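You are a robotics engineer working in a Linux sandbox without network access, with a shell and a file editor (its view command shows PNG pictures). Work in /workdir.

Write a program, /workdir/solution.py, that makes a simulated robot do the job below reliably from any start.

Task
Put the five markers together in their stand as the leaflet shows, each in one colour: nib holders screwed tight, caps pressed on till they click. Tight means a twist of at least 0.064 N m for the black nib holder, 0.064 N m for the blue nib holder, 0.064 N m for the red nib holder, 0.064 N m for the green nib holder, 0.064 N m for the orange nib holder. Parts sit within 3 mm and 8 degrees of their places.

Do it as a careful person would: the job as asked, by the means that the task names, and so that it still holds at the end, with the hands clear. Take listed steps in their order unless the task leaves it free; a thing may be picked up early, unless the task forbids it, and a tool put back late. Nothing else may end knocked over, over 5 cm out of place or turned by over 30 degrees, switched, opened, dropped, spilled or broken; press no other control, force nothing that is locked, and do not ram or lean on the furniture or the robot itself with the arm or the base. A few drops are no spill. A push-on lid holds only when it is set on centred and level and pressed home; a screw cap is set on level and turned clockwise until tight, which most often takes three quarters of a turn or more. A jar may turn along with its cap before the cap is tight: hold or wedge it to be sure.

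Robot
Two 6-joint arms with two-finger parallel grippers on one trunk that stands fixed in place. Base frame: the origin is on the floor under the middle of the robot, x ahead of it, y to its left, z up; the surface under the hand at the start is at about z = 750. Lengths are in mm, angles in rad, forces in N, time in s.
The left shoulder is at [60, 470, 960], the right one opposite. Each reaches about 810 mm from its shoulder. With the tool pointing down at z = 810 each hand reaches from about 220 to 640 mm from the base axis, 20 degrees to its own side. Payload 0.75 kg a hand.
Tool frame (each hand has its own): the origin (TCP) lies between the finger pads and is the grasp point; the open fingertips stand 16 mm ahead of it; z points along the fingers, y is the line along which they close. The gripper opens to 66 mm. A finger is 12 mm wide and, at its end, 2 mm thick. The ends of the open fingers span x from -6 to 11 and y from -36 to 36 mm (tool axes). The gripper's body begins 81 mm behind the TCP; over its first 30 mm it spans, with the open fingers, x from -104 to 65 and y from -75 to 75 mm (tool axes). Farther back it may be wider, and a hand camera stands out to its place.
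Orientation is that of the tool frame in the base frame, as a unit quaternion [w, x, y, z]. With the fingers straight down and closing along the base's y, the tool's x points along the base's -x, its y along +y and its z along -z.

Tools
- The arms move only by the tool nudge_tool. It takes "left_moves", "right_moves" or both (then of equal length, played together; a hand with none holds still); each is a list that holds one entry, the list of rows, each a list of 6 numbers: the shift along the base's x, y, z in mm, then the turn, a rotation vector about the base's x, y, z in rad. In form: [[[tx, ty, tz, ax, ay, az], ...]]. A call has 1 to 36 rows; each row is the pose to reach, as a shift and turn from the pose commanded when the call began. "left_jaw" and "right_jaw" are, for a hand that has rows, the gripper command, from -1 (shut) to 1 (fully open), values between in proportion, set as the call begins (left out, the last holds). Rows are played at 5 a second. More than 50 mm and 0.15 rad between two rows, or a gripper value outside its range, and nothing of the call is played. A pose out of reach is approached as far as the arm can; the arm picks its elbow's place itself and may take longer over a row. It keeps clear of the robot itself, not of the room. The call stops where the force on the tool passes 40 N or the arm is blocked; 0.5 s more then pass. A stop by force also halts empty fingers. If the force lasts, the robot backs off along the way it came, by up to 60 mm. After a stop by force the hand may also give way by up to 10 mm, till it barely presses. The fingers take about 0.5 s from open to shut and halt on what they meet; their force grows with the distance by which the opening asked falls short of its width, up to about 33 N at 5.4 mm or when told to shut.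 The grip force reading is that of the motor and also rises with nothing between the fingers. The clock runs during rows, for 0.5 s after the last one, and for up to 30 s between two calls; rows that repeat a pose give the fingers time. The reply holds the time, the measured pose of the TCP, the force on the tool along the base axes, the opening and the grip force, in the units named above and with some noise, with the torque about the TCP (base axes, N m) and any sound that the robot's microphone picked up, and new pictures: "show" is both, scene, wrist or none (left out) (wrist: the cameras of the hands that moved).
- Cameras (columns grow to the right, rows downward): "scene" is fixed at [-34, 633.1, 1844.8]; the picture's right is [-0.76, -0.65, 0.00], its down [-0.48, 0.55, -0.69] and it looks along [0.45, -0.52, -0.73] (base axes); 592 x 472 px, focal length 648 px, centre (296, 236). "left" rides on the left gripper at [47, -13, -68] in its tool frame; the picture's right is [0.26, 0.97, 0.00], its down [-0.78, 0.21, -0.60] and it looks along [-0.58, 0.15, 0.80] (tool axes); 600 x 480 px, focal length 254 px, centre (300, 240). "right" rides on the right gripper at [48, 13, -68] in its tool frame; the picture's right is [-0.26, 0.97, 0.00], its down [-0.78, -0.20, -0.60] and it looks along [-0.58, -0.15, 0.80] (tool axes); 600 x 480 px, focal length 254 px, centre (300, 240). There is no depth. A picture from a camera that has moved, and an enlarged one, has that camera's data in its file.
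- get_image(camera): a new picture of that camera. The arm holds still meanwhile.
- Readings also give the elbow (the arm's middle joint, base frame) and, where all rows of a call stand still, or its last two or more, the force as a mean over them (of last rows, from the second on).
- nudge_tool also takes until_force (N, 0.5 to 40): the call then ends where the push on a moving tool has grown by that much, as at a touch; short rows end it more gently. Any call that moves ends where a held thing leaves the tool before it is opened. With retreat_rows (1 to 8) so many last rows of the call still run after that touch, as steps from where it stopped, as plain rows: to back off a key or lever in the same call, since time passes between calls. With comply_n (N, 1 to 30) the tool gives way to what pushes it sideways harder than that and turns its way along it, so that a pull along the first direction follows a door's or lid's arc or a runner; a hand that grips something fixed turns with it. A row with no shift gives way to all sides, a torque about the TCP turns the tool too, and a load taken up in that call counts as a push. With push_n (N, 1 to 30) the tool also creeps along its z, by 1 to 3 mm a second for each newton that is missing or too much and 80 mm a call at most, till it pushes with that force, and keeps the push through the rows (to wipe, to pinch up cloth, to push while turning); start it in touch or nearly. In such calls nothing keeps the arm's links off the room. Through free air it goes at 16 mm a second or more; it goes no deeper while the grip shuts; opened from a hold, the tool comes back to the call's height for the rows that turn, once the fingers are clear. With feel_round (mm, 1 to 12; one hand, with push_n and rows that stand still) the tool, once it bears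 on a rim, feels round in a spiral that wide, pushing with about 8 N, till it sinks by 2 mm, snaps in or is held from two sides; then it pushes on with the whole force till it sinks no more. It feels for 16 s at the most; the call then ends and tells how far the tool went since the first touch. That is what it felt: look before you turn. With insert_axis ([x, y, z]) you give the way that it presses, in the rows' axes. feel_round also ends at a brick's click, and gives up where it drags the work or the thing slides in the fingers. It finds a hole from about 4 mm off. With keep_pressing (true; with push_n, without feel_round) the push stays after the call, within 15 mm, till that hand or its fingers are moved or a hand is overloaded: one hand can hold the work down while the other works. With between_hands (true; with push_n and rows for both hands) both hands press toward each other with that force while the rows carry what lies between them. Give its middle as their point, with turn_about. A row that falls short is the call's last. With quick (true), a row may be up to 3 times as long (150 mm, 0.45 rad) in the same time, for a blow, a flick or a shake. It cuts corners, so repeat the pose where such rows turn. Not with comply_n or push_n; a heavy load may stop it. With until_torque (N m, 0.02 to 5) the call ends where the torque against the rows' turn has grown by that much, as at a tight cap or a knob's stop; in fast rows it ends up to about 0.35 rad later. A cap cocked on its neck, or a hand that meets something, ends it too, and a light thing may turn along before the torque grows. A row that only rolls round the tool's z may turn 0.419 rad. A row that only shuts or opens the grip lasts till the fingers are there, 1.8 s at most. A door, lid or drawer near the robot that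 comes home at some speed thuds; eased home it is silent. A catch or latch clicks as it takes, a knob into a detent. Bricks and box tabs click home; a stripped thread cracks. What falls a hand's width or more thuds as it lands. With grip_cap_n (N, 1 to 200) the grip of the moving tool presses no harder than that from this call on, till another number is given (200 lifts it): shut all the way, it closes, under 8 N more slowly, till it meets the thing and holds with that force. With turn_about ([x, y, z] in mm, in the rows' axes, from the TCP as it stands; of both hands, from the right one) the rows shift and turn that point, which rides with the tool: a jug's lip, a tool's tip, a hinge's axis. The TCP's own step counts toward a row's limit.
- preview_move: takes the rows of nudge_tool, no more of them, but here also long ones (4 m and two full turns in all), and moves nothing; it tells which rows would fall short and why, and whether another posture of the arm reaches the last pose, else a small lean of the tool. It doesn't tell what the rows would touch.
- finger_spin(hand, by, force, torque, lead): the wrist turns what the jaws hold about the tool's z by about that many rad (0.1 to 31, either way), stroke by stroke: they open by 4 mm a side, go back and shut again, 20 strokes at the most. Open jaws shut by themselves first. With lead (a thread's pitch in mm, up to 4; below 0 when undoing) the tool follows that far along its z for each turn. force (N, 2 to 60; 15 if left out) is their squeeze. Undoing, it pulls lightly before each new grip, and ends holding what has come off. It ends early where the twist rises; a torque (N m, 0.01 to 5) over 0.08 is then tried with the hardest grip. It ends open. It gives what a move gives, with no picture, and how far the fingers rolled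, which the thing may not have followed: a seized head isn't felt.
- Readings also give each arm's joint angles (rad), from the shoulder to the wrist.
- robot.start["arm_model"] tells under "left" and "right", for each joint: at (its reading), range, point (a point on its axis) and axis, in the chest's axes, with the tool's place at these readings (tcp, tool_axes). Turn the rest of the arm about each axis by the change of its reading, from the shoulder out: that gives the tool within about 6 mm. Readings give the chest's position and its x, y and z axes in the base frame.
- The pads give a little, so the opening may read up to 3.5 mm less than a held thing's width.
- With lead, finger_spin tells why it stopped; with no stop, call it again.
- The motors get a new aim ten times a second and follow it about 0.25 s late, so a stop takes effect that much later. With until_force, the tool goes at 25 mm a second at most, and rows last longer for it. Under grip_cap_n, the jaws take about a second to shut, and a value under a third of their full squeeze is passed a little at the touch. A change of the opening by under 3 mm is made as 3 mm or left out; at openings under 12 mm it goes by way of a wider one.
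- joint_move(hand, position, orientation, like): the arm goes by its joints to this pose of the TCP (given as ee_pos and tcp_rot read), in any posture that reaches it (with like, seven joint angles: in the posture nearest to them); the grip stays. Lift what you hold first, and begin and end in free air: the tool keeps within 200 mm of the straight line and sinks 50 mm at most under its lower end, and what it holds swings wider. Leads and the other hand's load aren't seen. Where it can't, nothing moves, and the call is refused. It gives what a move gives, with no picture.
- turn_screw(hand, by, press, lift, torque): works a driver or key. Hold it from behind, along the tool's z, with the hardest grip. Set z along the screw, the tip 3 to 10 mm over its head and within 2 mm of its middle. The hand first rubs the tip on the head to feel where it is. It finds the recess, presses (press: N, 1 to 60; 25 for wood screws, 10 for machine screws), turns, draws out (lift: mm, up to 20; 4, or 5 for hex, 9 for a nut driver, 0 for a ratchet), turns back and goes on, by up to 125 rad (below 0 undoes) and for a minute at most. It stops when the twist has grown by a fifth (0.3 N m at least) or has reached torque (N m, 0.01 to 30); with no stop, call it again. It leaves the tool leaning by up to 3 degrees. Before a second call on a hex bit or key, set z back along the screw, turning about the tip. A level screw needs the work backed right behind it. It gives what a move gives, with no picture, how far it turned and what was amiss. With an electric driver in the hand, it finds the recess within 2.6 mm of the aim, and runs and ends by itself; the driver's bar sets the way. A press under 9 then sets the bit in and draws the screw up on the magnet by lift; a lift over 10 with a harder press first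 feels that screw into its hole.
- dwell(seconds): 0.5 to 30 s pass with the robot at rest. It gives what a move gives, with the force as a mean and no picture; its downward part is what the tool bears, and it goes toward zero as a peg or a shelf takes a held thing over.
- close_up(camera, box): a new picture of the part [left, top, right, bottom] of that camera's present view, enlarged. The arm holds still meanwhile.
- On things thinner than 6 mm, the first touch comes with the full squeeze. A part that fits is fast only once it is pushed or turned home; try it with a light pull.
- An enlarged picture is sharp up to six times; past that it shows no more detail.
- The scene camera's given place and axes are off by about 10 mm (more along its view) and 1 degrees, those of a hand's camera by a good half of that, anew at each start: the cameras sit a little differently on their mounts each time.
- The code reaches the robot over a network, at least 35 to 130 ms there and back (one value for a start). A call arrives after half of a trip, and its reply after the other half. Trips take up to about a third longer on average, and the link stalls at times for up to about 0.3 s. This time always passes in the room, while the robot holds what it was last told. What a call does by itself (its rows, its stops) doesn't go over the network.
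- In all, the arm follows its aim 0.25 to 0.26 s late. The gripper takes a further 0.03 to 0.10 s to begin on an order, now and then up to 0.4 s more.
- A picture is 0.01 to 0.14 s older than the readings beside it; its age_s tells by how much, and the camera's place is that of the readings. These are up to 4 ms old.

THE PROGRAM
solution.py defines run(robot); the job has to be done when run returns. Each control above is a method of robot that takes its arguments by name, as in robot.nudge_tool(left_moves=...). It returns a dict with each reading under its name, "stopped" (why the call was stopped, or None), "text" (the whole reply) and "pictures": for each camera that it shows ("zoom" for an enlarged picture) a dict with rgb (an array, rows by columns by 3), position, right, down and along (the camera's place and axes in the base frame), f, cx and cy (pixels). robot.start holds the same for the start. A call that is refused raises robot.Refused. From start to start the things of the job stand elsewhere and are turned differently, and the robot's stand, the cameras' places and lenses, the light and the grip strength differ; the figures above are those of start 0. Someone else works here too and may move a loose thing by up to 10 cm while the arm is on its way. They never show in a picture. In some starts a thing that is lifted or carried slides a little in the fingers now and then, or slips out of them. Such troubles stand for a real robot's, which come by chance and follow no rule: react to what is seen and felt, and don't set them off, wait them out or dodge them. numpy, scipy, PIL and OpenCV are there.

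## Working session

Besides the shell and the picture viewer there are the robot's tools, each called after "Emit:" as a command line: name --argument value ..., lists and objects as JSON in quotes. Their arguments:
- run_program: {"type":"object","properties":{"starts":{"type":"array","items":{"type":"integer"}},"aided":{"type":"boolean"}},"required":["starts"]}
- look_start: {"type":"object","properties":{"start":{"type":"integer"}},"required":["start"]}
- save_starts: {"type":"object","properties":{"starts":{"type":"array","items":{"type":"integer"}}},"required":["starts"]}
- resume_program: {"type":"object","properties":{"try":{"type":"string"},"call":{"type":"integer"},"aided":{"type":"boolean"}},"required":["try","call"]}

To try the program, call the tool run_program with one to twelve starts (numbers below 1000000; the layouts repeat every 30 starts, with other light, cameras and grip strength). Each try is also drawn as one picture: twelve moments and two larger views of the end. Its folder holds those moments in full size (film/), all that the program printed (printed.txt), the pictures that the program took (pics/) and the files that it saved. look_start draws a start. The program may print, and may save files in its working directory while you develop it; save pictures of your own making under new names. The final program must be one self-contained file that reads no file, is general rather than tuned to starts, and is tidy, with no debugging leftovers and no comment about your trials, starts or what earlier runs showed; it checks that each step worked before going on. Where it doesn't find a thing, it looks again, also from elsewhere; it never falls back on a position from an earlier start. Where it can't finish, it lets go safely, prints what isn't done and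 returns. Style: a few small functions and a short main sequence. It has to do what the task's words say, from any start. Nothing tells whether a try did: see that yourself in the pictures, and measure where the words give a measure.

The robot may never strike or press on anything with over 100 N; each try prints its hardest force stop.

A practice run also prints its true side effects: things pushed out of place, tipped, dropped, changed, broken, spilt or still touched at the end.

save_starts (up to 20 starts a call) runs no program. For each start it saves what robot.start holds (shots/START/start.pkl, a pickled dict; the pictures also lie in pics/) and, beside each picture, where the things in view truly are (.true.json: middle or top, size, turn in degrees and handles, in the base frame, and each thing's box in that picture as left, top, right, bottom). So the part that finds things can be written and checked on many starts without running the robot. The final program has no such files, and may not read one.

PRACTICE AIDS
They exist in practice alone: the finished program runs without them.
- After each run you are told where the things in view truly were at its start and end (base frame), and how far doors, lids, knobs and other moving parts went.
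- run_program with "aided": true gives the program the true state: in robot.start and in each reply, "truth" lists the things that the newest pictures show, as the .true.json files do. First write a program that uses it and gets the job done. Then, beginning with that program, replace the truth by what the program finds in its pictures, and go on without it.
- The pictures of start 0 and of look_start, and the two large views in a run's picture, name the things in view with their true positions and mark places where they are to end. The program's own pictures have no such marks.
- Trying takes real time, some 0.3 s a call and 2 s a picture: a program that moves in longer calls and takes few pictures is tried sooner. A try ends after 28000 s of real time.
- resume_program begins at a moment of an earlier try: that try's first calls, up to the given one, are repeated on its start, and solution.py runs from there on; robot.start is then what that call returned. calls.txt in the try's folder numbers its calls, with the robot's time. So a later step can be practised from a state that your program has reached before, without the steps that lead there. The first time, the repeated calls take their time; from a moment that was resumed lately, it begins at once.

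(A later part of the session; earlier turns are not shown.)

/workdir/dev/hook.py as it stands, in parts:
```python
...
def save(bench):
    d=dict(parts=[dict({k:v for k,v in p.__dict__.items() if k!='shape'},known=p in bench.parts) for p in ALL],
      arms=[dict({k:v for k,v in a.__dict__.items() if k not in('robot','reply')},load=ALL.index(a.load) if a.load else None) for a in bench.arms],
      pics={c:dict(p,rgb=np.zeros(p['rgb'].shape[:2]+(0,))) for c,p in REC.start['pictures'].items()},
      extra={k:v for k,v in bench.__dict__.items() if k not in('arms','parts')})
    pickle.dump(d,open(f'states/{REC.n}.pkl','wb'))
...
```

Emit:
run_program --starts '[20,21,22,23,24,25,26,27,28,29]'

```text
start 20: the program ran to its end; ended at 2628 s after 1469 calls; force stops 0; side effects: none; picture: runs/029_start20/film.png
truly, at the start (base frame, mm): black barrel middle [775.0, 373.0, 794.0], turned 65.0 degrees; black ink cartridge middle [562.0, 260.0, 800.0], turned -90.0 degrees; blue barrel middle [614.0, 340.0, 799.0], turned -90.0 degrees; blue ink cartridge middle [406.0, 260.0, 800.0], turned -90.0 degrees; red barrel middle [406.0, 340.0, 799.0], turned -90.0 degrees; red ink cartridge middle [614.0, 260.0, 800.0], turned -90.0 degrees; green barrel middle [458.0, 340.0, 799.0], turned -90.0 degrees; green ink cartridge middle [510.0, 260.0, 800.0], turned -90.0 degrees; orange barrel middle [391.0, 20.0, 794.0], turned 61.0 degrees; orange ink cartridge middle [458.0, 260.0, 800.0], turned -90.0 degrees; black nib holder middle [626.0, -105.0, 777.0], turned 1.0 degrees; black marker cap middle [614.0, -340.0, 777.0], turned -90.0 degrees; blue nib holder middle [543.0, -393.0, 777.0], turned -22.0 degrees; blue marker cap middle [733.0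, -254.0, 769.0], turned 69.0 degrees; red nib holder middle [462.0, -408.0, 777.0], turned 69.0 degrees; red marker cap middle [394.0, -407.0, 769.0], turned -169.0 degrees
truly, at the end (base frame, mm): blue barrel middle [515.0, 58.0, 804.0], turned -90.0 degrees; red barrel middle [515.0, 0.0, 804.0], turned -180.0 degrees; green barrel middle [515.0, -58.0, 804.0], turned -180.0 degrees; orange barrel middle [514.0, -116.0, 804.0], turned 90.0 degrees; black nib holder middle [515.0, 116.0, 868.0], turned 68.0 degrees; black marker cap middle [515.0, 116.0, 884.0], turned -25.0 degrees; blue nib holder middle [515.0, 58.0, 868.0], turned 55.0 degrees; blue marker cap middle [515.0, 58.0, 884.0], turned 103.0 degrees; red nib holder middle [515.0, 0.0, 868.0], turned 49.0 degrees; red marker cap middle [515.0, 0.0, 884.0], turned 169.0 degrees; green nib holder middle [515.0, -58.0, 868.0], turned -69.0 degrees; green marker cap middle [515.0, -58.0, 884.0], turned 37.0 degrees; orange nib holder middle [514.0, -116.0, 868.0], turned -97.0 degrees; orange marker cap middle [514.0, -116.0, 884.0], turned 39.0 degrees; peg board middle [510.0, -300.0, 759.0], turned -90.0 degrees; barrel rack middle [510.0, 300.0, 762.0], turned -90.0 degrees
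All five markers are assembled.

start 21: the program ran to its end; ended at 2772 s after 1489 calls; force stops 0; side effects: none; picture: runs/029_start21/film.png
truly, at the start (base frame, mm): black barrel middle [433.0, 69.0, 794.0], turned 0.0 degrees; black ink cartridge middle [549.0, 252.0, 800.0], turned -97.0 degrees; blue barrel middle [611.0, 325.0, 799.0], turned -97.0 degrees; blue ink cartridge middle [394.0, 271.0, 800.0], turned -97.0 degrees; red barrel middle [404.0, 350.0, 799.0], turned -97.0 degrees; red ink cartridge middle [601.0, 246.0, 800.0], turned -97.0 degrees; green barrel middle [456.0, 344.0, 799.0], turned -97.0 degrees; green ink cartridge middle [498.0, 258.0, 800.0], turned -97.0 degrees; orange barrel middle [714.0, 345.0, 794.0], turned -167.0 degrees; orange ink cartridge middle [446.0, 265.0, 800.0], turned -97.0 degrees; black nib holder middle [766.0, -245.0, 777.0], turned 56.0 degrees; black marker cap middle [614.0, -340.0, 777.0], turned -90.0 degrees; blue nib holder middle [671.0, -313.0, 777.0], turned 42.0 degrees; blue marker cap middle [520.0, -395.0, 760.0], turned -1.0 degrees; red nib holder middle [716.0, -255.0, 777.0], turned -160.0 degrees; red marker cap middle [400.0, -204.0, 760.0], turned -3.0 degrees
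truly, at the end (base frame, mm): black barrel middle [515.0, 116.0, 804.0], turned -90.0 degrees; black ink cartridge middle [515.0, 116.0, 815.0], turned -101.0 degrees; blue barrel middle [515.0, 58.0, 804.0], turned 179.0 degrees; red barrel middle [515.0, 0.0, 804.0], turned -90.0 degrees; red ink cartridge middle [515.0, 0.0, 815.0], turned -73.0 degrees; green barrel middle [515.0, -58.0, 804.0], turned -90.0 degrees; green ink cartridge middle [515.0, -58.0, 815.0], turned -33.0 degrees; orange barrel middle [515.0, -116.0, 804.0], turned 0.0 degrees; black nib holder middle [515.0, 116.0, 868.0], turned 157.0 degrees; black marker cap middle [515.0, 116.0, 884.0], turned 65.0 degrees; blue nib holder middle [515.0, 58.0, 868.0], turned 113.0 degrees; blue marker cap middle [515.0, 58.0, 884.0], turned 139.0 degrees; red nib holder middle [515.0, 0.0, 868.0], turned -140.0 degrees; red marker cap middle [515.0, 0.0, 884.0], turned -106.0 degrees; green nib holder middle [515.0, -58.0, 868.0], turned -106.0 degrees; green marker cap middle [515.0, -58.0, 884.0], turned 33.0 degrees
All five markers are assembled.

start 22: the program ran to its end; ended at 2875 s after 1544 calls; force stops 0; side effects: none; picture: runs/029_start22/film.png
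truly, at the start (base frame, mm): black barrel middle [389.0, -86.0, 794.0], turned -58.0 degrees; black ink cartridge middle [562.0, 160.0, 800.0], turned -90.0 degrees; blue barrel middle [614.0, 240.0, 799.0], turned -90.0 degrees; blue ink cartridge middle [406.0, 160.0, 800.0], turned -90.0 degrees; red barrel middle [406.0, 240.0, 799.0], turned -90.0 degrees; red ink cartridge middle [614.0, 160.0, 800.0], turned -90.0 degrees; green barrel middle [458.0, 240.0, 799.0], turned -90.0 degrees; green ink cartridge middle [510.0, 160.0, 800.0], turned -90.0 degrees; orange barrel middle [544.0, 88.0, 794.0], turned -168.0 degrees; orange ink cartridge middle [458.0, 160.0, 800.0], turned -90.0 degrees; black nib holder middle [410.0, -513.0, 777.0], turned -143.0 degrees; black marker cap middle [634.0, -436.0, 777.0], turned -89.0 degrees; blue nib holder middle [455.0, -330.0, 785.0], turned 80.0 degrees; blue marker cap middle [471.0, -516.0, 769.0], turned 10.0 degrees; red nib holder middle [621.0, -222.0, 777.0], turned 158.0 degrees; red marker cap middle [547.0, -515.0, 769.0], turned -56.0 degrees
truly, at the end (base frame, mm): black barrel middle [515.0, 16.0, 804.0], turned 0.0 degrees; black ink cartridge middle [514.0, 15.0, 815.0], turned -78.0 degrees; blue barrel middle [515.0, -42.0, 804.0], turned 180.0 degrees; blue ink cartridge middle [514.0, -42.0, 815.0], turned -169.0 degrees; red barrel middle [515.0, -100.0, 804.0], turned -90.0 degrees; red ink cartridge middle [515.0, -100.0, 815.0], turned -33.0 degrees; green barrel middle [515.0, -158.0, 804.0], turned -90.0 degrees; green ink cartridge middle [515.0, -158.0, 815.0], turned -147.0 degrees; orange barrel middle [514.0, -216.0, 804.0], turned 90.0 degrees; orange ink cartridge middle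 [514.0, -216.0, 815.0], turned -34.0 degrees; black nib holder middle [515.0, 16.0, 868.0], turned 154.0 degrees; black marker cap middle [515.0, 16.0, 884.0], turned -79.0 degrees; blue nib holder middle [515.0, -42.0, 868.0], turned -20.0 degrees; blue marker cap middle [515.0, -42.0, 884.0], turned -22.0 degrees; red nib holder middle [515.0, -100.0, 868.0], turned 162.0 degrees; red marker cap middle [515.0, -100.0, 884.0], turned 10.0 degrees
All five markers are assembled.

start 23: the program ran to its end; ended at 2756 s after 1565 calls; force stops 0; side effects: none; picture: runs/029_start23/film.png
truly, at the start (base frame, mm): black barrel middle [600.0, 423.0, 794.0], turned 111.0 degrees; black ink cartridge middle [612.0, 260.0, 800.0], turned -90.0 degrees; blue barrel middle [664.0, 340.0, 799.0], turned -90.0 degrees; blue ink cartridge middle [456.0, 260.0, 800.0], turned -90.0 degrees; red barrel middle [456.0, 340.0, 799.0], turned -90.0 degrees; red ink cartridge middle [664.0, 260.0, 800.0], turned -90.0 degrees; green barrel middle [508.0, 340.0, 799.0], turned -90.0 degrees; green ink cartridge middle [560.0, 260.0, 800.0], turned -90.0 degrees; orange barrel middle [442.0, 126.0, 794.0], turned 113.0 degrees; orange ink cartridge middle [508.0, 260.0, 800.0], turned -90.0 degrees; black nib holder middle [460.0, -45.0, 777.0], turned 126.0 degrees; black marker cap middle [664.0, -340.0, 777.0], turned -90.0 degrees; blue nib holder middle [648.0, -291.0, 785.0], turned 42.0 degrees; blue marker cap middle [471.0, -408.0, 769.0], turned 145.0 degrees; red nib holder middle [445.0, -139.0, 777.0], turned 0.0 degrees; red marker cap middle [486.0, -139.0, 769.0], turned 110.0 degrees
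truly, at the end (base frame, mm): black barrel middle [565.0, 116.0, 804.0], turned 180.0 degrees; black ink cartridge middle [564.0, 116.0, 815.0], turned -78.0 degrees; blue barrel middle [565.0, 58.0, 804.0], turned -90.0 degrees; blue ink cartridge middle [564.0, 58.0, 815.0], turned -169.0 degrees; red barrel middle [565.0, 0.0, 804.0], turned 0.0 degrees; red ink cartridge middle [565.0, 0.0, 815.0], turned -79.0 degrees; green barrel middle [565.0, -58.0, 804.0], turned -180.0 degrees; orange barrel middle [565.0, -116.0, 804.0], turned 89.0 degrees; orange ink cartridge middle [564.0, -116.0, 815.0], turned -170.0 degrees; black nib holder middle [565.0, 116.0, 868.0], turned 107.0 degrees; black marker cap middle [565.0, 116.0, 884.0], turned 42.0 degrees; blue nib holder middle [565.0, 58.0, 868.0], turned -108.0 degrees; blue marker cap middle [565.0, 58.0, 884.0], turned -100.0 degrees; red nib holder middle [565.0, 0.0, 868.0], turned 71.0 degrees; red marker cap middle [565.0, 0.0, 884.0], turned 144.0 degrees; green nib holder middle [565.0, -58.0, 868.0], turned -65.0 degrees
All five markers are assembled.

start 24: the program ran to its end; ended at 2823 s after 1500 calls; force stops 0; side effects: none; picture: runs/029_start24/film.png
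truly, at the start (base frame, mm): black barrel middle [393.0, -35.0, 794.0], turned 68.0 degrees; black ink cartridge middle [563.0, 170.0, 800.0], turned -89.0 degrees; blue barrel middle [614.0, 250.0, 799.0], turned -89.0 degrees; blue ink cartridge middle [407.0, 168.0, 800.0], turned -89.0 degrees; red barrel middle [406.0, 248.0, 799.0], turned -89.0 degrees; red ink cartridge middle [615.0, 170.0, 800.0], turned -89.0 degrees; green barrel middle [458.0, 248.0, 799.0], turned -89.0 degrees; green ink cartridge middle [511.0, 169.0, 800.0], turned -89.0 degrees; orange barrel middle [390.0, 23.0, 794.0], turned -28.0 degrees; orange ink cartridge middle [459.0, 168.0, 800.0], turned -89.0 degrees; black nib holder middle [763.0, -429.0, 777.0], turned 114.0 degrees; black marker cap middle [614.0, -440.0, 777.0], turned -90.0 degrees; blue nib holder middle [391.0, -94.0, 777.0], turned -170.0 degrees; blue marker cap middle [402.0, -264.0, 769.0], turned -36.0 degrees; red nib holder middle [718.0, -392.0, 777.0], turned 174.0 degrees; red marker cap middle [761.0, -372.0, 769.0], turned 175.0 degrees
truly, at the end (base frame, mm): black ink cartridge middle [515.0, 16.0, 815.0], turned -78.0 degrees; blue barrel middle [515.0, -42.0, 804.0], turned -89.0 degrees; red barrel middle [515.0, -100.0, 804.0], turned 90.0 degrees; red ink cartridge middle [515.0, -99.0, 815.0], turned -34.0 degrees; green barrel middle [515.0, -158.0, 804.0], turned -90.0 degrees; green ink cartridge middle [514.0, -158.0, 815.0], turned -176.0 degrees; orange barrel middle [515.0, -216.0, 804.0], turned 0.0 degrees; blue marker cap middle [515.0, -42.0, 884.0], turned 38.0 degrees; red nib holder middle [515.0, -100.0, 868.0], turned -87.0 degrees; red marker cap middle [515.0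, -100.0, 884.0], turned 156.0 degrees; green nib holder middle [515.0, -158.0, 868.0], turned 156.0 degrees; green marker cap middle [515.0, -158.0, 884.0], turned 84.0 degrees; orange nib holder middle [515.0, -216.0, 868.0], turned -107.0 degrees; orange marker cap middle [515.0, -216.0, 884.0], turned 166.0 degrees; peg board middle [511.0, -399.0, 759.0], turned -90.0 degrees; barrel rack middle [511.0, 209.0, 762.0], turned -89.0 degrees
All five markers are assembled.

start 25: the program ran to its end; ended at 2779 s after 1504 calls; force stops 0; side effects: none; picture: runs/029_start25/film.png
truly, at the start (base frame, mm): black barrel middle [469.0, 369.0, 794.0], turned 82.0 degrees; black ink cartridge middle [553.0, 204.0, 800.0], turned -97.0 degrees; blue barrel middle [614.0, 277.0, 799.0], turned -97.0 degrees; blue ink cartridge middle [398.0, 222.0, 800.0], turned -97.0 degrees; red barrel middle [407.0, 301.0, 799.0], turned -97.0 degrees; red ink cartridge middle [604.0, 197.0, 800.0], turned -97.0 degrees; green barrel middle [459.0, 295.0, 799.0], turned -97.0 degrees; green ink cartridge middle [501.0, 210.0, 800.0], turned -97.0 degrees; orange barrel middle [603.0, 52.0, 794.0], turned 137.0 degrees; orange ink cartridge middle [449.0, 216.0, 800.0], turned -97.0 degrees; black nib holder middle [447.0, -502.0, 761.0], turned -148.0 degrees; black marker cap middle [614.0, -390.0, 777.0], turned -90.0 degrees; blue nib holder middle [639.0, -163.0, 777.0], turned 35.0 degrees; blue marker cap middle [564.0, -244.0, 769.0], turned 3.0 degrees; red nib holder middle [390.0, -457.0, 777.0], turned -13.0 degrees; red marker cap middle [375.0, -136.0, 769.0], turned -55.0 degrees
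truly, at the end (base frame, mm): blue barrel middle [515.0, 8.0, 804.0], turned -90.0 degrees; blue ink cartridge middle [514.0, 8.0, 815.0], turned 168.0 degrees; red barrel middle [515.0, -50.0, 804.0], turned 90.0 degrees; green barrel middle [515.0, -108.0, 804.0], turned -90.0 degrees; green ink cartridge middle [515.0, -108.0, 815.0], turned -33.0 degrees; orange barrel middle [515.0, -166.0, 804.0], turned 90.0 degrees; orange ink cartridge middle [515.0, -166.0, 815.0], turned 78.0 degrees; red marker cap middle [515.0, -50.0, 884.0], turned -109.0 degrees; green marker cap middle [515.0, -108.0, 884.0], turned 62.0 degrees; orange nib holder middle [515.0, -166.0, 868.0], turned 99.0 degrees; orange marker cap middle [515.0, -166.0, 884.0], turned -66.0 degrees; peg board middle [509.0, -350.0, 759.0], turned -90.0 degrees; barrel rack middle [504.0, 250.0, 762.0], turned -97.0 degrees
All five markers are assembled.

start 26: the program ran to its end; ended at 3090 s after 1676 calls; force stops 0; side effects: none; picture: runs/029_start26/film.png
truly, at the start (base frame, mm): black barrel middle [446.0, 172.0, 794.0], turned 92.0 degrees; black ink cartridge middle [612.0, 260.0, 800.0], turned -90.0 degrees; blue barrel middle [664.0, 340.0, 799.0], turned -90.0 degrees; blue ink cartridge middle [456.0, 260.0, 800.0], turned -90.0 degrees; red barrel middle [456.0, 340.0, 799.0], turned -90.0 degrees; red ink cartridge middle [664.0, 260.0, 800.0], turned -90.0 degrees; green barrel middle [508.0, 340.0, 799.0], turned -90.0 degrees; green ink cartridge middle [560.0, 260.0, 800.0], turned -90.0 degrees; orange barrel middle [729.0, 293.0, 794.0], turned -14.0 degrees; orange ink cartridge middle [508.0, 260.0, 800.0], turned -90.0 degrees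; black nib holder middle [438.0, -46.0, 777.0], turned 122.0 degrees; black marker cap middle [673.0, -338.0, 777.0], turned -92.0 degrees; blue nib holder middle [684.0, -298.0, 785.0], turned -159.0 degrees; blue marker cap middle [422.0, -402.0, 769.0], turned -93.0 degrees; red nib holder middle [547.0, -225.0, 785.0], turned 94.0 degrees; red marker cap middle [484.0, -197.0, 760.0], turned 3.0 degrees
truly, at the end (base frame, mm): black barrel middle [565.0, 116.0, 804.0], turned 90.0 degrees; blue barrel middle [565.0, 58.0, 804.0], turned -90.0 degrees; blue ink cartridge middle [564.0, 58.0, 815.0], turned 169.0 degrees; red barrel middle [565.0, 0.0, 804.0], turned 0.0 degrees; green barrel middle [565.0, -58.0, 804.0], turned 180.0 degrees; green ink cartridge middle [564.0, -58.0, 815.0], turned -34.0 degrees; orange barrel middle [565.0, -116.0, 804.0], turned 90.0 degrees; orange ink cartridge middle [564.0, -117.0, 815.0], turned -169.0 degrees; black nib holder middle [565.0, 116.0, 868.0], turned 102.0 degrees; black marker cap middle [565.0, 116.0, 884.0], turned 53.0 degrees; blue nib holder middle [565.0, 58.0, 868.0], turned 167.0 degrees; blue marker cap middle [565.0, 58.0, 884.0], turned 19.0 degrees; red nib holder middle [565.0, 0.0, 868.0], turned 80.0 degrees; red marker cap middle [565.0, 0.0, 884.0], turned -25.0 degrees; green nib holder middle [565.0, -58.0, 868.0], turned 28.0 degrees; green marker cap middle [565.0, -58.0, 884.0], turned -132.0 degrees
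All five markers are assembled.

start 27: the program ran to its end; ended at 2845 s after 1538 calls; force stops 0; side effects: none; picture: runs/029_start27/film.png
truly, at the start (base frame, mm): black barrel middle [625.0, 509.0, 794.0], turned 89.0 degrees; black ink cartridge middle [562.0, 360.0, 800.0], turned -90.0 degrees; blue barrel middle [614.0, 440.0, 799.0], turned -90.0 degrees; blue ink cartridge middle [406.0, 360.0, 800.0], turned -90.0 degrees; red barrel middle [406.0, 440.0, 799.0], turned -90.0 degrees; red ink cartridge middle [614.0, 360.0, 800.0], turned -90.0 degrees; green barrel middle [458.0, 440.0, 799.0], turned -90.0 degrees; green ink cartridge middle [510.0, 360.0, 800.0], turned -90.0 degrees; orange barrel middle [409.0, 130.0, 794.0], turned 10.0 degrees; orange ink cartridge middle [458.0, 360.0, 800.0], turned -90.0 degrees; black nib holder middle [608.0, 15.0, 777.0], turned 30.0 degrees; black marker cap middle [614.0, -240.0, 777.0], turned -90.0 degrees; blue marker cap middle [427.0, -137.0, 777.0], turned -93.0 degrees; red nib holder middle [499.0, -97.0, 777.0], turned -126.0 degrees; red marker cap middle [399.0, -72.0, 769.0], turned -14.0 degrees; green nib holder middle [441.0, -196.0, 785.0], turned -115.0 degrees
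truly, at the end (base frame, mm): blue barrel middle [515.0, 158.0, 804.0], turned 180.0 degrees; red barrel middle [515.0, 100.0, 804.0], turned -90.0 degrees; red ink cartridge middle [514.0, 100.0, 815.0], turned -11.0 degrees; green barrel middle [515.0, 42.0, 804.0], turned 0.0 degrees; orange barrel middle [515.0, -16.0, 804.0], turned 0.0 degrees; black nib holder middle [515.0, 216.0, 868.0], turned -4.0 degrees; black marker cap middle [515.0, 216.0, 884.0], turned 4.0 degrees; blue nib holder middle [515.0, 158.0, 868.0], turned 87.0 degrees; blue marker cap middle [515.0, 158.0, 884.0], turned -48.0 degrees; red nib holder middle [515.0, 100.0, 868.0], turned -60.0 degrees; red marker cap middle [515.0, 100.0, 884.0], turned 0.0 degrees; green nib holder middle [515.0, 42.0, 868.0], turned 160.0 degrees; green marker cap middle [515.0, 42.0, 884.0], turned -152.0 degrees; orange nib holder middle [515.0, -16.0, 868.0], turned 12.0 degrees; orange marker cap middle [515.0, -16.0, 884.0], turned -56.0 degrees; barrel rack middle [510.0, 400.0, 762.0], turned -90.0 degrees
All five markers are assembled.

start 28: the program ran to its end; ended at 3450 s after 1896 calls; force stops 0; side effects: none; picture: runs/029_start28/film.png
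truly, at the start (base frame, mm): black barrel middle [398.0, 98.0, 794.0], turned -89.0 degrees; black ink cartridge middle [562.0, 260.0, 800.0], turned -90.0 degrees; blue barrel middle [614.0, 340.0, 799.0], turned -90.0 degrees; blue ink cartridge middle [406.0, 260.0, 800.0], turned -90.0 degrees; red barrel middle [406.0, 340.0, 799.0], turned -90.0 degrees; red ink cartridge middle [614.0, 260.0, 800.0], turned -90.0 degrees; green barrel middle [458.0, 340.0, 799.0], turned -90.0 degrees; green ink cartridge middle [510.0, 260.0, 800.0], turned -90.0 degrees; orange barrel middle [660.0, 269.0, 794.0], turned -47.0 degrees; orange ink cartridge middle [458.0, 260.0, 800.0], turned -90.0 degrees; black nib holder middle [517.0, -407.0, 777.0], turned 60.0 degrees; black marker cap middle [614.0, -340.0, 777.0], turned -90.0 degrees; blue nib holder middle [663.0, -287.0, 777.0], turned 60.0 degrees; blue marker cap middle [614.0, -148.0, 769.0], turned -177.0 degrees; red nib holder middle [379.0, -418.0, 777.0], turned -18.0 degrees; red marker cap middle [398.0, -89.0, 769.0], turned 1.0 degrees
truly, at the end (base frame, mm): black barrel middle [515.0, 116.0, 804.0], turned -180.0 degrees; black ink cartridge middle [515.0, 117.0, 815.0], turned -79.0 degrees; blue barrel middle [515.0, 58.0, 804.0], turned 180.0 degrees; blue ink cartridge middle [515.0, 58.0, 815.0], turned 169.0 degrees; red barrel middle [515.0, 0.0, 804.0], turned 180.0 degrees; green barrel middle [515.0, -58.0, 804.0], turned 180.0 degrees; green ink cartridge middle [515.0, -58.0, 815.0], turned -35.0 degrees; orange barrel middle [515.0, -116.0, 804.0], turned 180.0 degrees; orange ink cartridge middle [514.0, -116.0, 815.0], turned 89.0 degrees; black nib holder middle [515.0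, 116.0, 868.0], turned 161.0 degrees; black marker cap middle [515.0, 116.0, 884.0], turned 70.0 degrees; blue nib holder middle [515.0, 58.0, 868.0], turned 105.0 degrees; blue marker cap middle [515.0, 58.0, 884.0], turned 70.0 degrees; red nib holder middle [515.0, 0.0, 868.0], turned -49.0 degrees; red marker cap middle [515.0, 0.0, 884.0], turned 38.0 degrees; green nib holder middle [515.0, -58.0, 868.0], turned -144.0 degrees
All five markers are assembled.

start 29: the program ran to its end; ended at 2623 s after 1483 calls; force stops 0; side effects: none; picture: runs/029_start29/film.png
truly, at the start (base frame, mm): black barrel middle [673.0, 358.0, 794.0], turned 149.0 degrees; black ink cartridge middle [562.0, 260.0, 800.0], turned -90.0 degrees; blue barrel middle [614.0, 340.0, 799.0], turned -90.0 degrees; blue ink cartridge middle [406.0, 260.0, 800.0], turned -90.0 degrees; red barrel middle [406.0, 340.0, 799.0], turned -90.0 degrees; red ink cartridge middle [614.0, 260.0, 800.0], turned -90.0 degrees; green barrel middle [458.0, 340.0, 799.0], turned -90.0 degrees; green ink cartridge middle [510.0, 260.0, 800.0], turned -90.0 degrees; orange barrel middle [696.0, 245.0, 794.0], turned 73.0 degrees; orange ink cartridge middle [458.0, 260.0, 800.0], turned -90.0 degrees; black nib holder middle [392.0, 131.0, 777.0], turned 56.0 degrees; black marker cap middle [601.0, -343.0, 777.0], turned -79.0 degrees; blue nib holder middle [535.0, -370.0, 785.0], turned -62.0 degrees; blue marker cap middle [746.0, -248.0, 769.0], turned -154.0 degrees; red nib holder middle [388.0, -133.0, 777.0], turned -118.0 degrees; red marker cap middle [388.0, 11.0, 769.0], turned -15.0 degrees
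truly, at the end (base frame, mm): black barrel middle [515.0, 116.0, 804.0], turned 90.0 degrees; black ink cartridge middle [514.0, 116.0, 815.0], turned -100.0 degrees; blue barrel middle [515.0, 58.0, 804.0], turned 180.0 degrees; blue ink cartridge middle [515.0, 58.0, 815.0], turned 146.0 degrees; red barrel middle [515.0, 0.0, 804.0], turned 180.0 degrees; red ink cartridge middle [515.0, 1.0, 815.0], turned -64.0 degrees; green barrel middle [515.0, -58.0, 804.0], turned -180.0 degrees; green ink cartridge middle [514.0, -58.0, 815.0], turned -32.0 degrees; orange barrel middle [515.0, -116.0, 804.0], turned -90.0 degrees; orange ink cartridge middle [515.0, -116.0, 815.0], turned -169.0 degrees; black nib holder middle [515.0, 116.0, 868.0], turned 75.0 degrees; black marker cap middle [515.0, 116.0, 884.0], turned -4.0 degrees; blue nib holder middle [515.0, 58.0, 868.0], turned -102.0 degrees; blue marker cap middle [515.0, 58.0, 884.0], turned -129.0 degrees; red nib holder middle [515.0, 0.0, 868.0], turned -53.0 degrees; red marker cap middle [515.0, 0.0, 884.0], turned -54.0 degrees
All five markers are assembled.
```

```bash
cd /workdir; ls runs/029_start28 runs/029_start28/film; ls runs/029_start28/pics | tail -5; head -c 1500 runs/029_start28/calls.txt; echo; grep -i -m5 "torque" runs/029_start28/calls.txt | cut -c1-400; tail -12 runs/029_start28/calls.txt | cut -c1-300
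```

```text
runs/029_start28:
calls.txt
film
film.png
pics
printed.txt
solution.py

runs/029_start28/film:
00_0s.png
01_63s.png
02_164s.png
03_264s.png
04_465s.png
05_890s.png
06_1101s.png
07_1513s.png
08_1864s.png
09_2301s.png
10_3150s.png
11_3450s.png
983_zoom.png
986_zoom.json
986_zoom.png
999_zoom.json
999_zoom.png
1 2.6 s nudge_tool
2 10.2 s nudge_tool
3 11.3 s dwell
4 11.4 s get_image
5 18.5 s nudge_tool
6 19.6 s dwell
7 19.7 s get_image
8 23.9 s nudge_tool
9 25.0 s dwell
10 25.1 s get_image
11 32.0 s nudge_tool
12 33.1 s dwell
13 33.2 s get_image
14 40.3 s nudge_tool
15 47.1 s nudge_tool
16 48.2 s dwell
17 48.3 s get_image
18 55.5 s nudge_tool
19 56.6 s dwell
20 56.8 s get_image
21 63.4 s nudge_tool
22 64.5 s dwell
23 64.6 s get_image
24 71.0 s nudge_tool
25 72.1 s dwell
26 72.2 s get_image
27 74.8 s nudge_tool
28 75.9 s dwell
29 76.0 s get_image
30 79.6 s nudge_tool
31 87.1 s nudge_tool
32 88.2 s dwell
33 88.3 s get_image
34 95.2 s nudge_tool
35 101.6 s nudge_tool
36 102.8 s dwell
37 102.9 s get_image
38 107.5 s nudge_tool
39 112.0 s nudge_tool
40 113.1 s dwell
41 113.2 s get_image
42 116.7 s nudge_tool
43 117.8 s dwell
44 117.9 s get_image
45 120.5 s nudge_tool
46 121.6 s dwell
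47 121.7 s get_image
48 128.9 s nudge_tool
49 130.0 s dwell
50 130.1 s get_image
51 137.6 s nudge_tool
52 138.7 s dwell
53 138.8 s get_image
54 146.4 s nudge_tool
55 147.6 s dwell
56 147.7 s get_image
57 155.2 s nudge_tool
58 159.3 s nudge_tool
59 160.4 s dwell
60 160.6 s get_image
61 162.8 s nudge_tool
62 163.9 s dwell
63 164.0 s get_image
64 167.7 s nudge_tool
65 168.8 s dwell
66 168.8 s get_image
67 171.9 s nudge_tool
68 173.0 s dwell
69 173.1 s get_image
70 178.6 s nudge_tool
71 179.7 s dwell
72 179.8 s get_image
73 184.7 s nudge_tool
74 185.8 s dwell
75 185.9 s get_image
76 190.0 s nudge_tool
77 191.3 s
1885 3423.4 s nudge_tool
1886 3424.2 s nudge_tool
1887 3425.4 s nudge_tool
1888 3427.5 s nudge_tool
1889 3432.0 s nudge_tool
1890 3436.0 s nudge_tool
1891 3437.1 s dwell
1892 3437.2 s close_up
1893 3443.5 s nudge_tool
1894 3444.6 s dwell
1895 3444.7 s close_up
1896 3449.9 s nudge_tool
```

View /workdir/runs/029_start28/film.png

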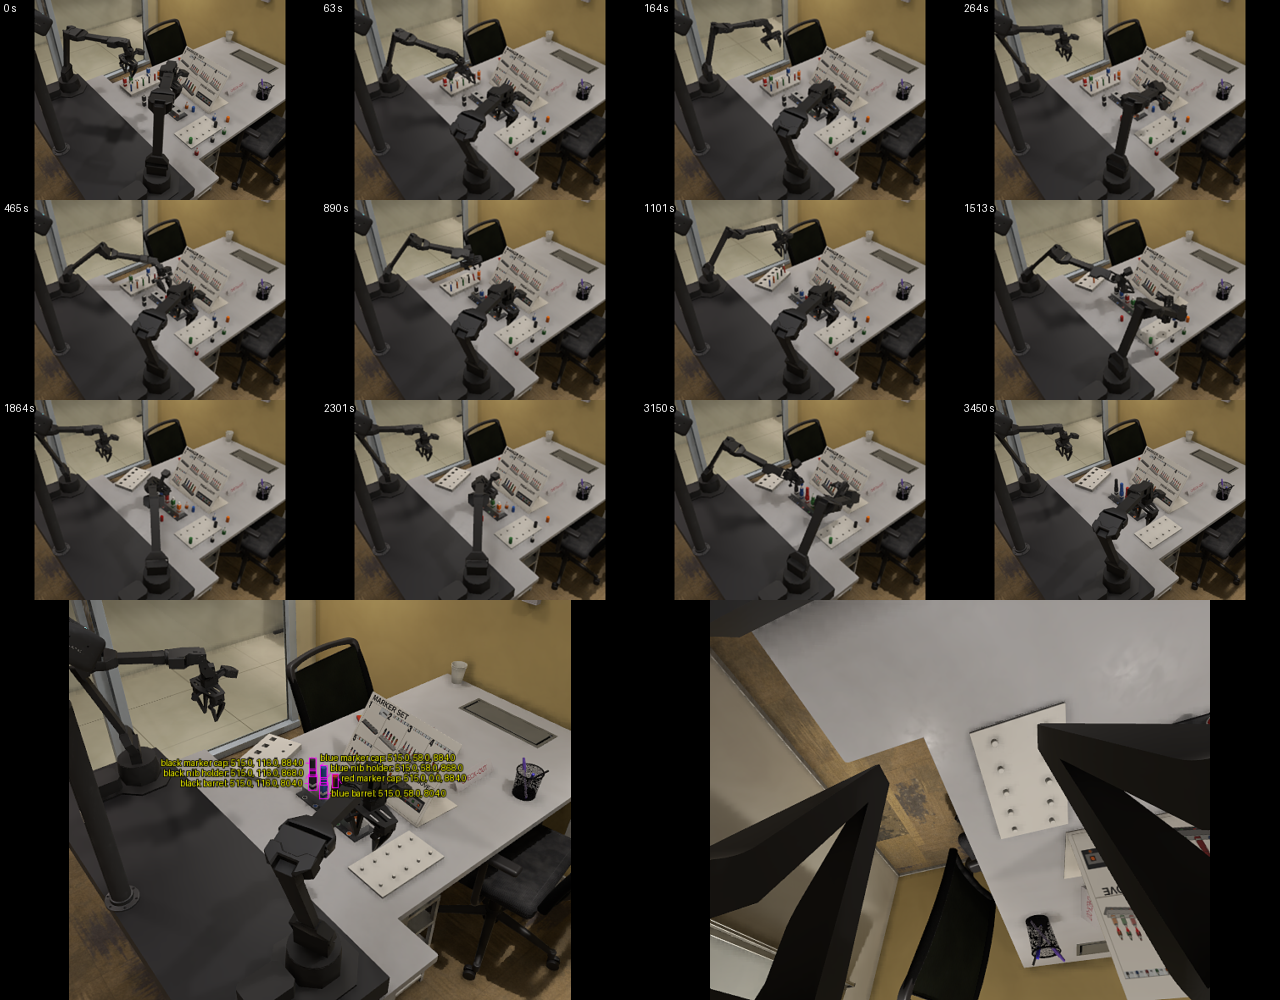

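```bash
cd /workdir && cat > tmp/k4.py <<'EOF'
import glob,os,sys,numpy as np,cv2
from PIL import Image
rows=[]
for d in sorted(glob.glob(f'runs/{sys.argv[1]}_start*')):
    P=sorted(glob.glob(d+'/pics/*.png'),key=lambda f:int(os.path.basename(f).split('_')[0]))
    print(d,len(P),[os.path.basename(p) for p in P[-2:]],Image.open(sorted(glob.glob(d+'/film/*'))[-1]).size)
    F=Image.open(sorted(glob.glob(d+'/film/*'))[-1]).convert('RGB')
    ims=[np.array(F.resize((260,208)))]+[np.array(Image.open(p).convert('RGB').resize((260,208))) for p in P[-2:]]
    im=np.ascontiguousarray((255*(np.hstack(ims)/255)**.75).astype('uint8'));cv2.putText(im,d.split('start')[1],(3,16),0,.6,(255,255,0),2);rows.append(im)
Image.fromarray(np.vstack([np.hstack(rows[i:i+2]) for i in range(0,10,2)])).save('tmp/m.png')
EOF
python tmp/k4.py 029
```

```text
runs/029_start20 190 ['1536_zoom.png', '1539_zoom.png'] (640, 400)
runs/029_start21 195 ['1556_zoom.png', '1559_zoom.png'] (640, 400)
runs/029_start22 199 ['1610_zoom.png', '1614_zoom.png'] (640, 400)
runs/029_start23 193 ['1632_zoom.png', '1635_zoom.png'] (640, 400)
runs/029_start24 192 ['1569_zoom.png', '1572_zoom.png'] (640, 400)
runs/029_start25 201 ['1572_zoom.png', '1575_zoom.png'] (640, 400)
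runs/029_start26 214 ['1745_zoom.png', '1748_zoom.png'] (640, 400)
runs/029_start27 195 ['1603_zoom.png', '1606_zoom.png'] (640, 400)
runs/029_start28 289 ['1965_zoom.png', '1968_zoom.png'] (640, 400)
runs/029_start29 187 ['1549_zoom.png', '1552_zoom.png'] (640, 400)
```

View /workdir/tmp/m.png

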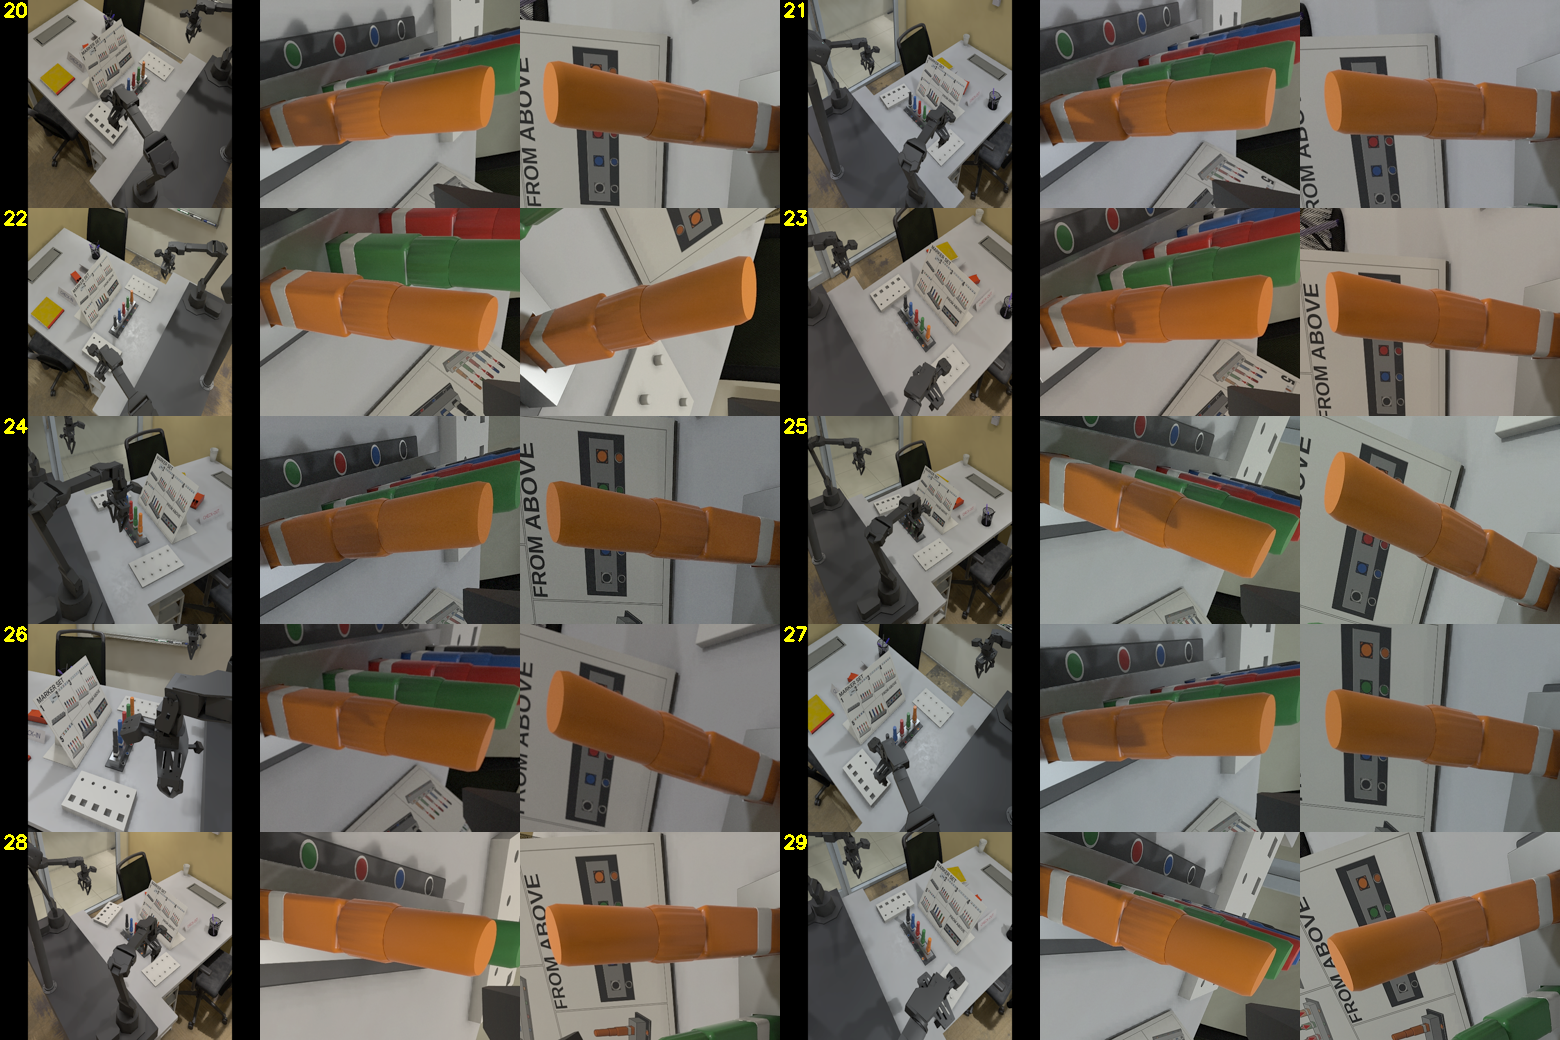

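```bash
cd /workdir && cat > tmp/k5.py <<'EOF'
import glob,os,sys
for d in sorted(glob.glob(f'runs/{sys.argv[1]}_start*')):
    P=sorted(glob.glob(d+'/pics/*.png'),key=lambda f:int(os.path.basename(f).split('_')[0]))
    G=[]
    for p in P:
        n,k=os.path.basename(p)[:-4].split('_');k='z' if k=='zoom' else 'F'
        if G and G[-1][0]==k: G[-1][2]=n;G[-1][3]+=1
        else: G.append([k,n,n,1])
    print(d[-2:],' '.join(f'{k}{c}({a}-{b})' for k,a,b,c in G))
EOF
python tmp/k5.py 029
```

```text
20 F44(000-163) z146(168-1539)
21 F43(000-164) z152(168-1559)
22 F43(000-160) z156(165-1614)
23 F43(000-157) z150(162-1635)
24 F43(000-160) z149(165-1572)
25 F43(000-161) z158(166-1575)
26 F51(000-186) z10(191-233) F1(258-258) z152(264-1748)
27 F43(000-153) z35(158-404) F1(429-429) z116(435-1606)
28 F44(000-161) z29(166-336) F1(357-357) z12(362-442) F4(456-466) z5(469-481) F4(496-505) z5(508-522) F4(534-544) z14(547-636) F4(643-652) z9(655-680) F7(683-701) z3(704-711) F8(714-735) z55(738-1176) F1(1193-1193) z41(1198-1690) F4(1696-1706) z35(1709-1968)
29 F43(000-158) z144(163-1552)
```

```bash
cd /workdir && cat > pv <<'EOF'
#!/usr/bin/env python
import glob,os,sys,numpy as np,cv2
from PIL import Image
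n=int(sys.argv[1]);w=int(sys.argv[2]);ims=[]
for a in sys.argv[3:]:
    run,r=a.split(':');lo,hi=map(int,r.split('-'))
    for p in sorted(glob.glob(f'/workdir/runs/{run}/pics/*.png'),key=lambda f:int(os.path.basename(f).split('_')[0])):
        k=int(os.path.basename(p).split('_')[0])
        if lo<=k<=hi:
            im=np.ascontiguousarray((255*(np.array(Image.open(p).convert('RGB').resize((w,w*4//5)))/255)**.75).astype('uint8'));cv2.putText(im,f"{run.split('start')[1]}:{k}",(2,12),0,.45,(255,255,0));ims.append(im)
ims+=[0*ims[0]]*(-len(ims)%n);Image.fromarray(np.vstack([np.hstack(ims[i:i+n]) for i in range(0,len(ims),n)])).save('/workdir/tmp/m.png')
EOF
chmod +x pv; ./pv 8 190 029_start28:320-560
```

```text
(no output)
```

View /workdir/tmp/m.png

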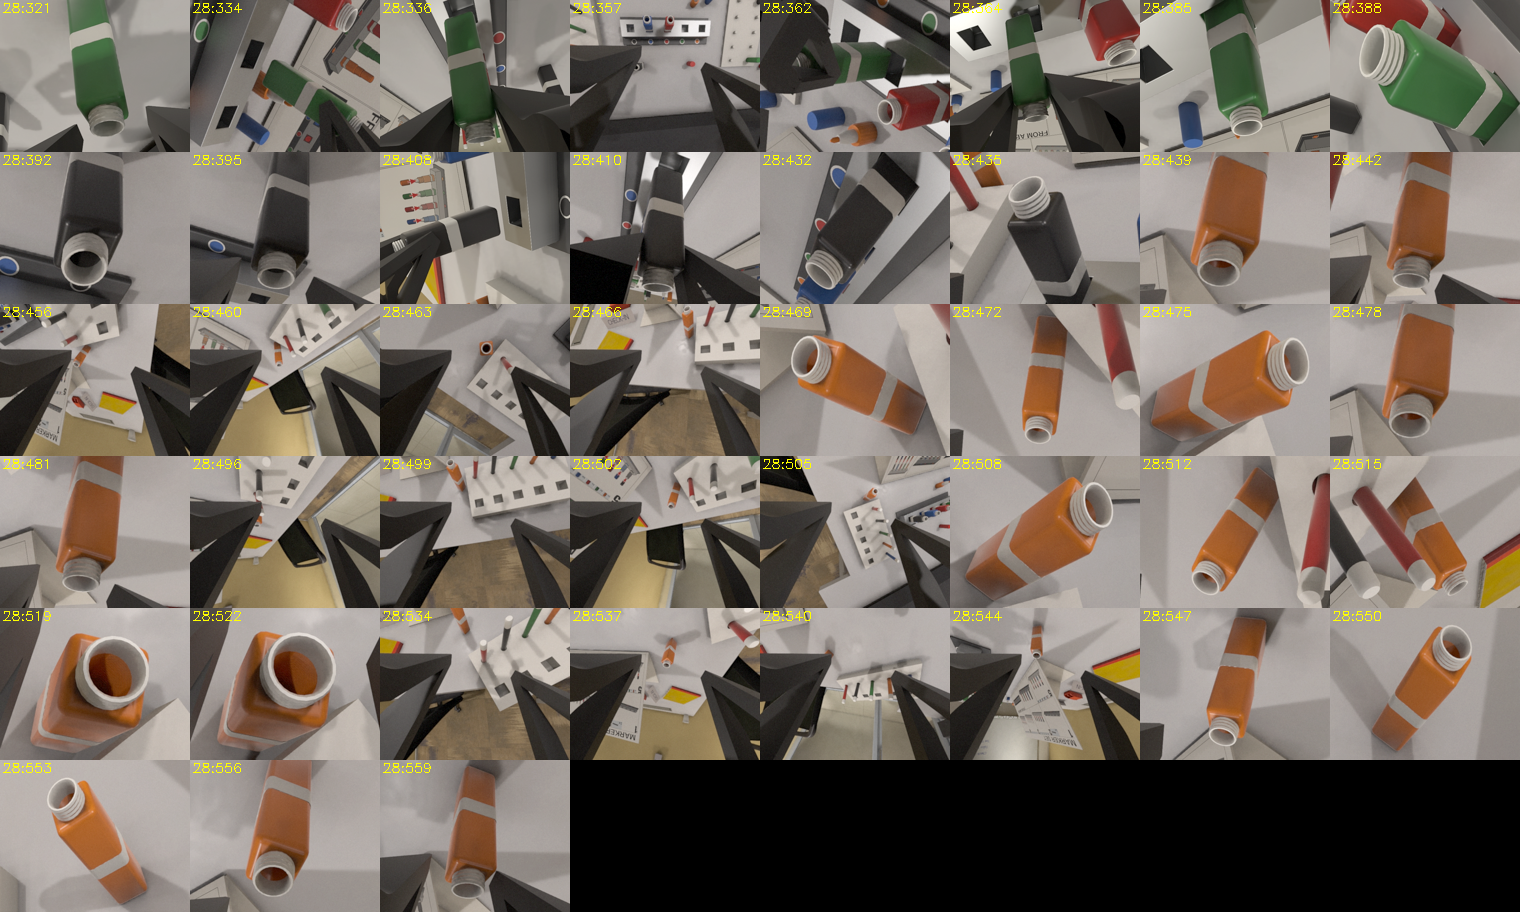

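```bash
cd /workdir && ./pv 8 190 029_start28:560-745 029_start28:1170-1202 029_start28:1684-1722; grep -n "get_image" runs/029_start28/calls.txt | awk '{print $1,$2}' | cut -d: -f2 | tail -40 | tr '\n' ';'
```

```text
124 270.2;128 280.3;132 292.5;315 647.9;411 797.6;414 802.7;417 808.4;420 812.8;449 858.6;452 864.5;455 869.5;458 875.9;486 924.1;489 930.4;492 936.1;495 943.4;591 1101.4;594 1107.3;597 1113.0;600 1120.7;630 1178.2;633 1185.3;636 1191.5;639 1198.9;642 1203.6;645 1209.5;648 1214.1;660 1237.5;663 1242.3;666 1246.0;669 1250.3;672 1255.1;675 1259.8;678 1265.8;681 1270.5;1130 2029.5;1625 3012.0;1628 3019.6;1632 3029.5;1635 3038.1;
```

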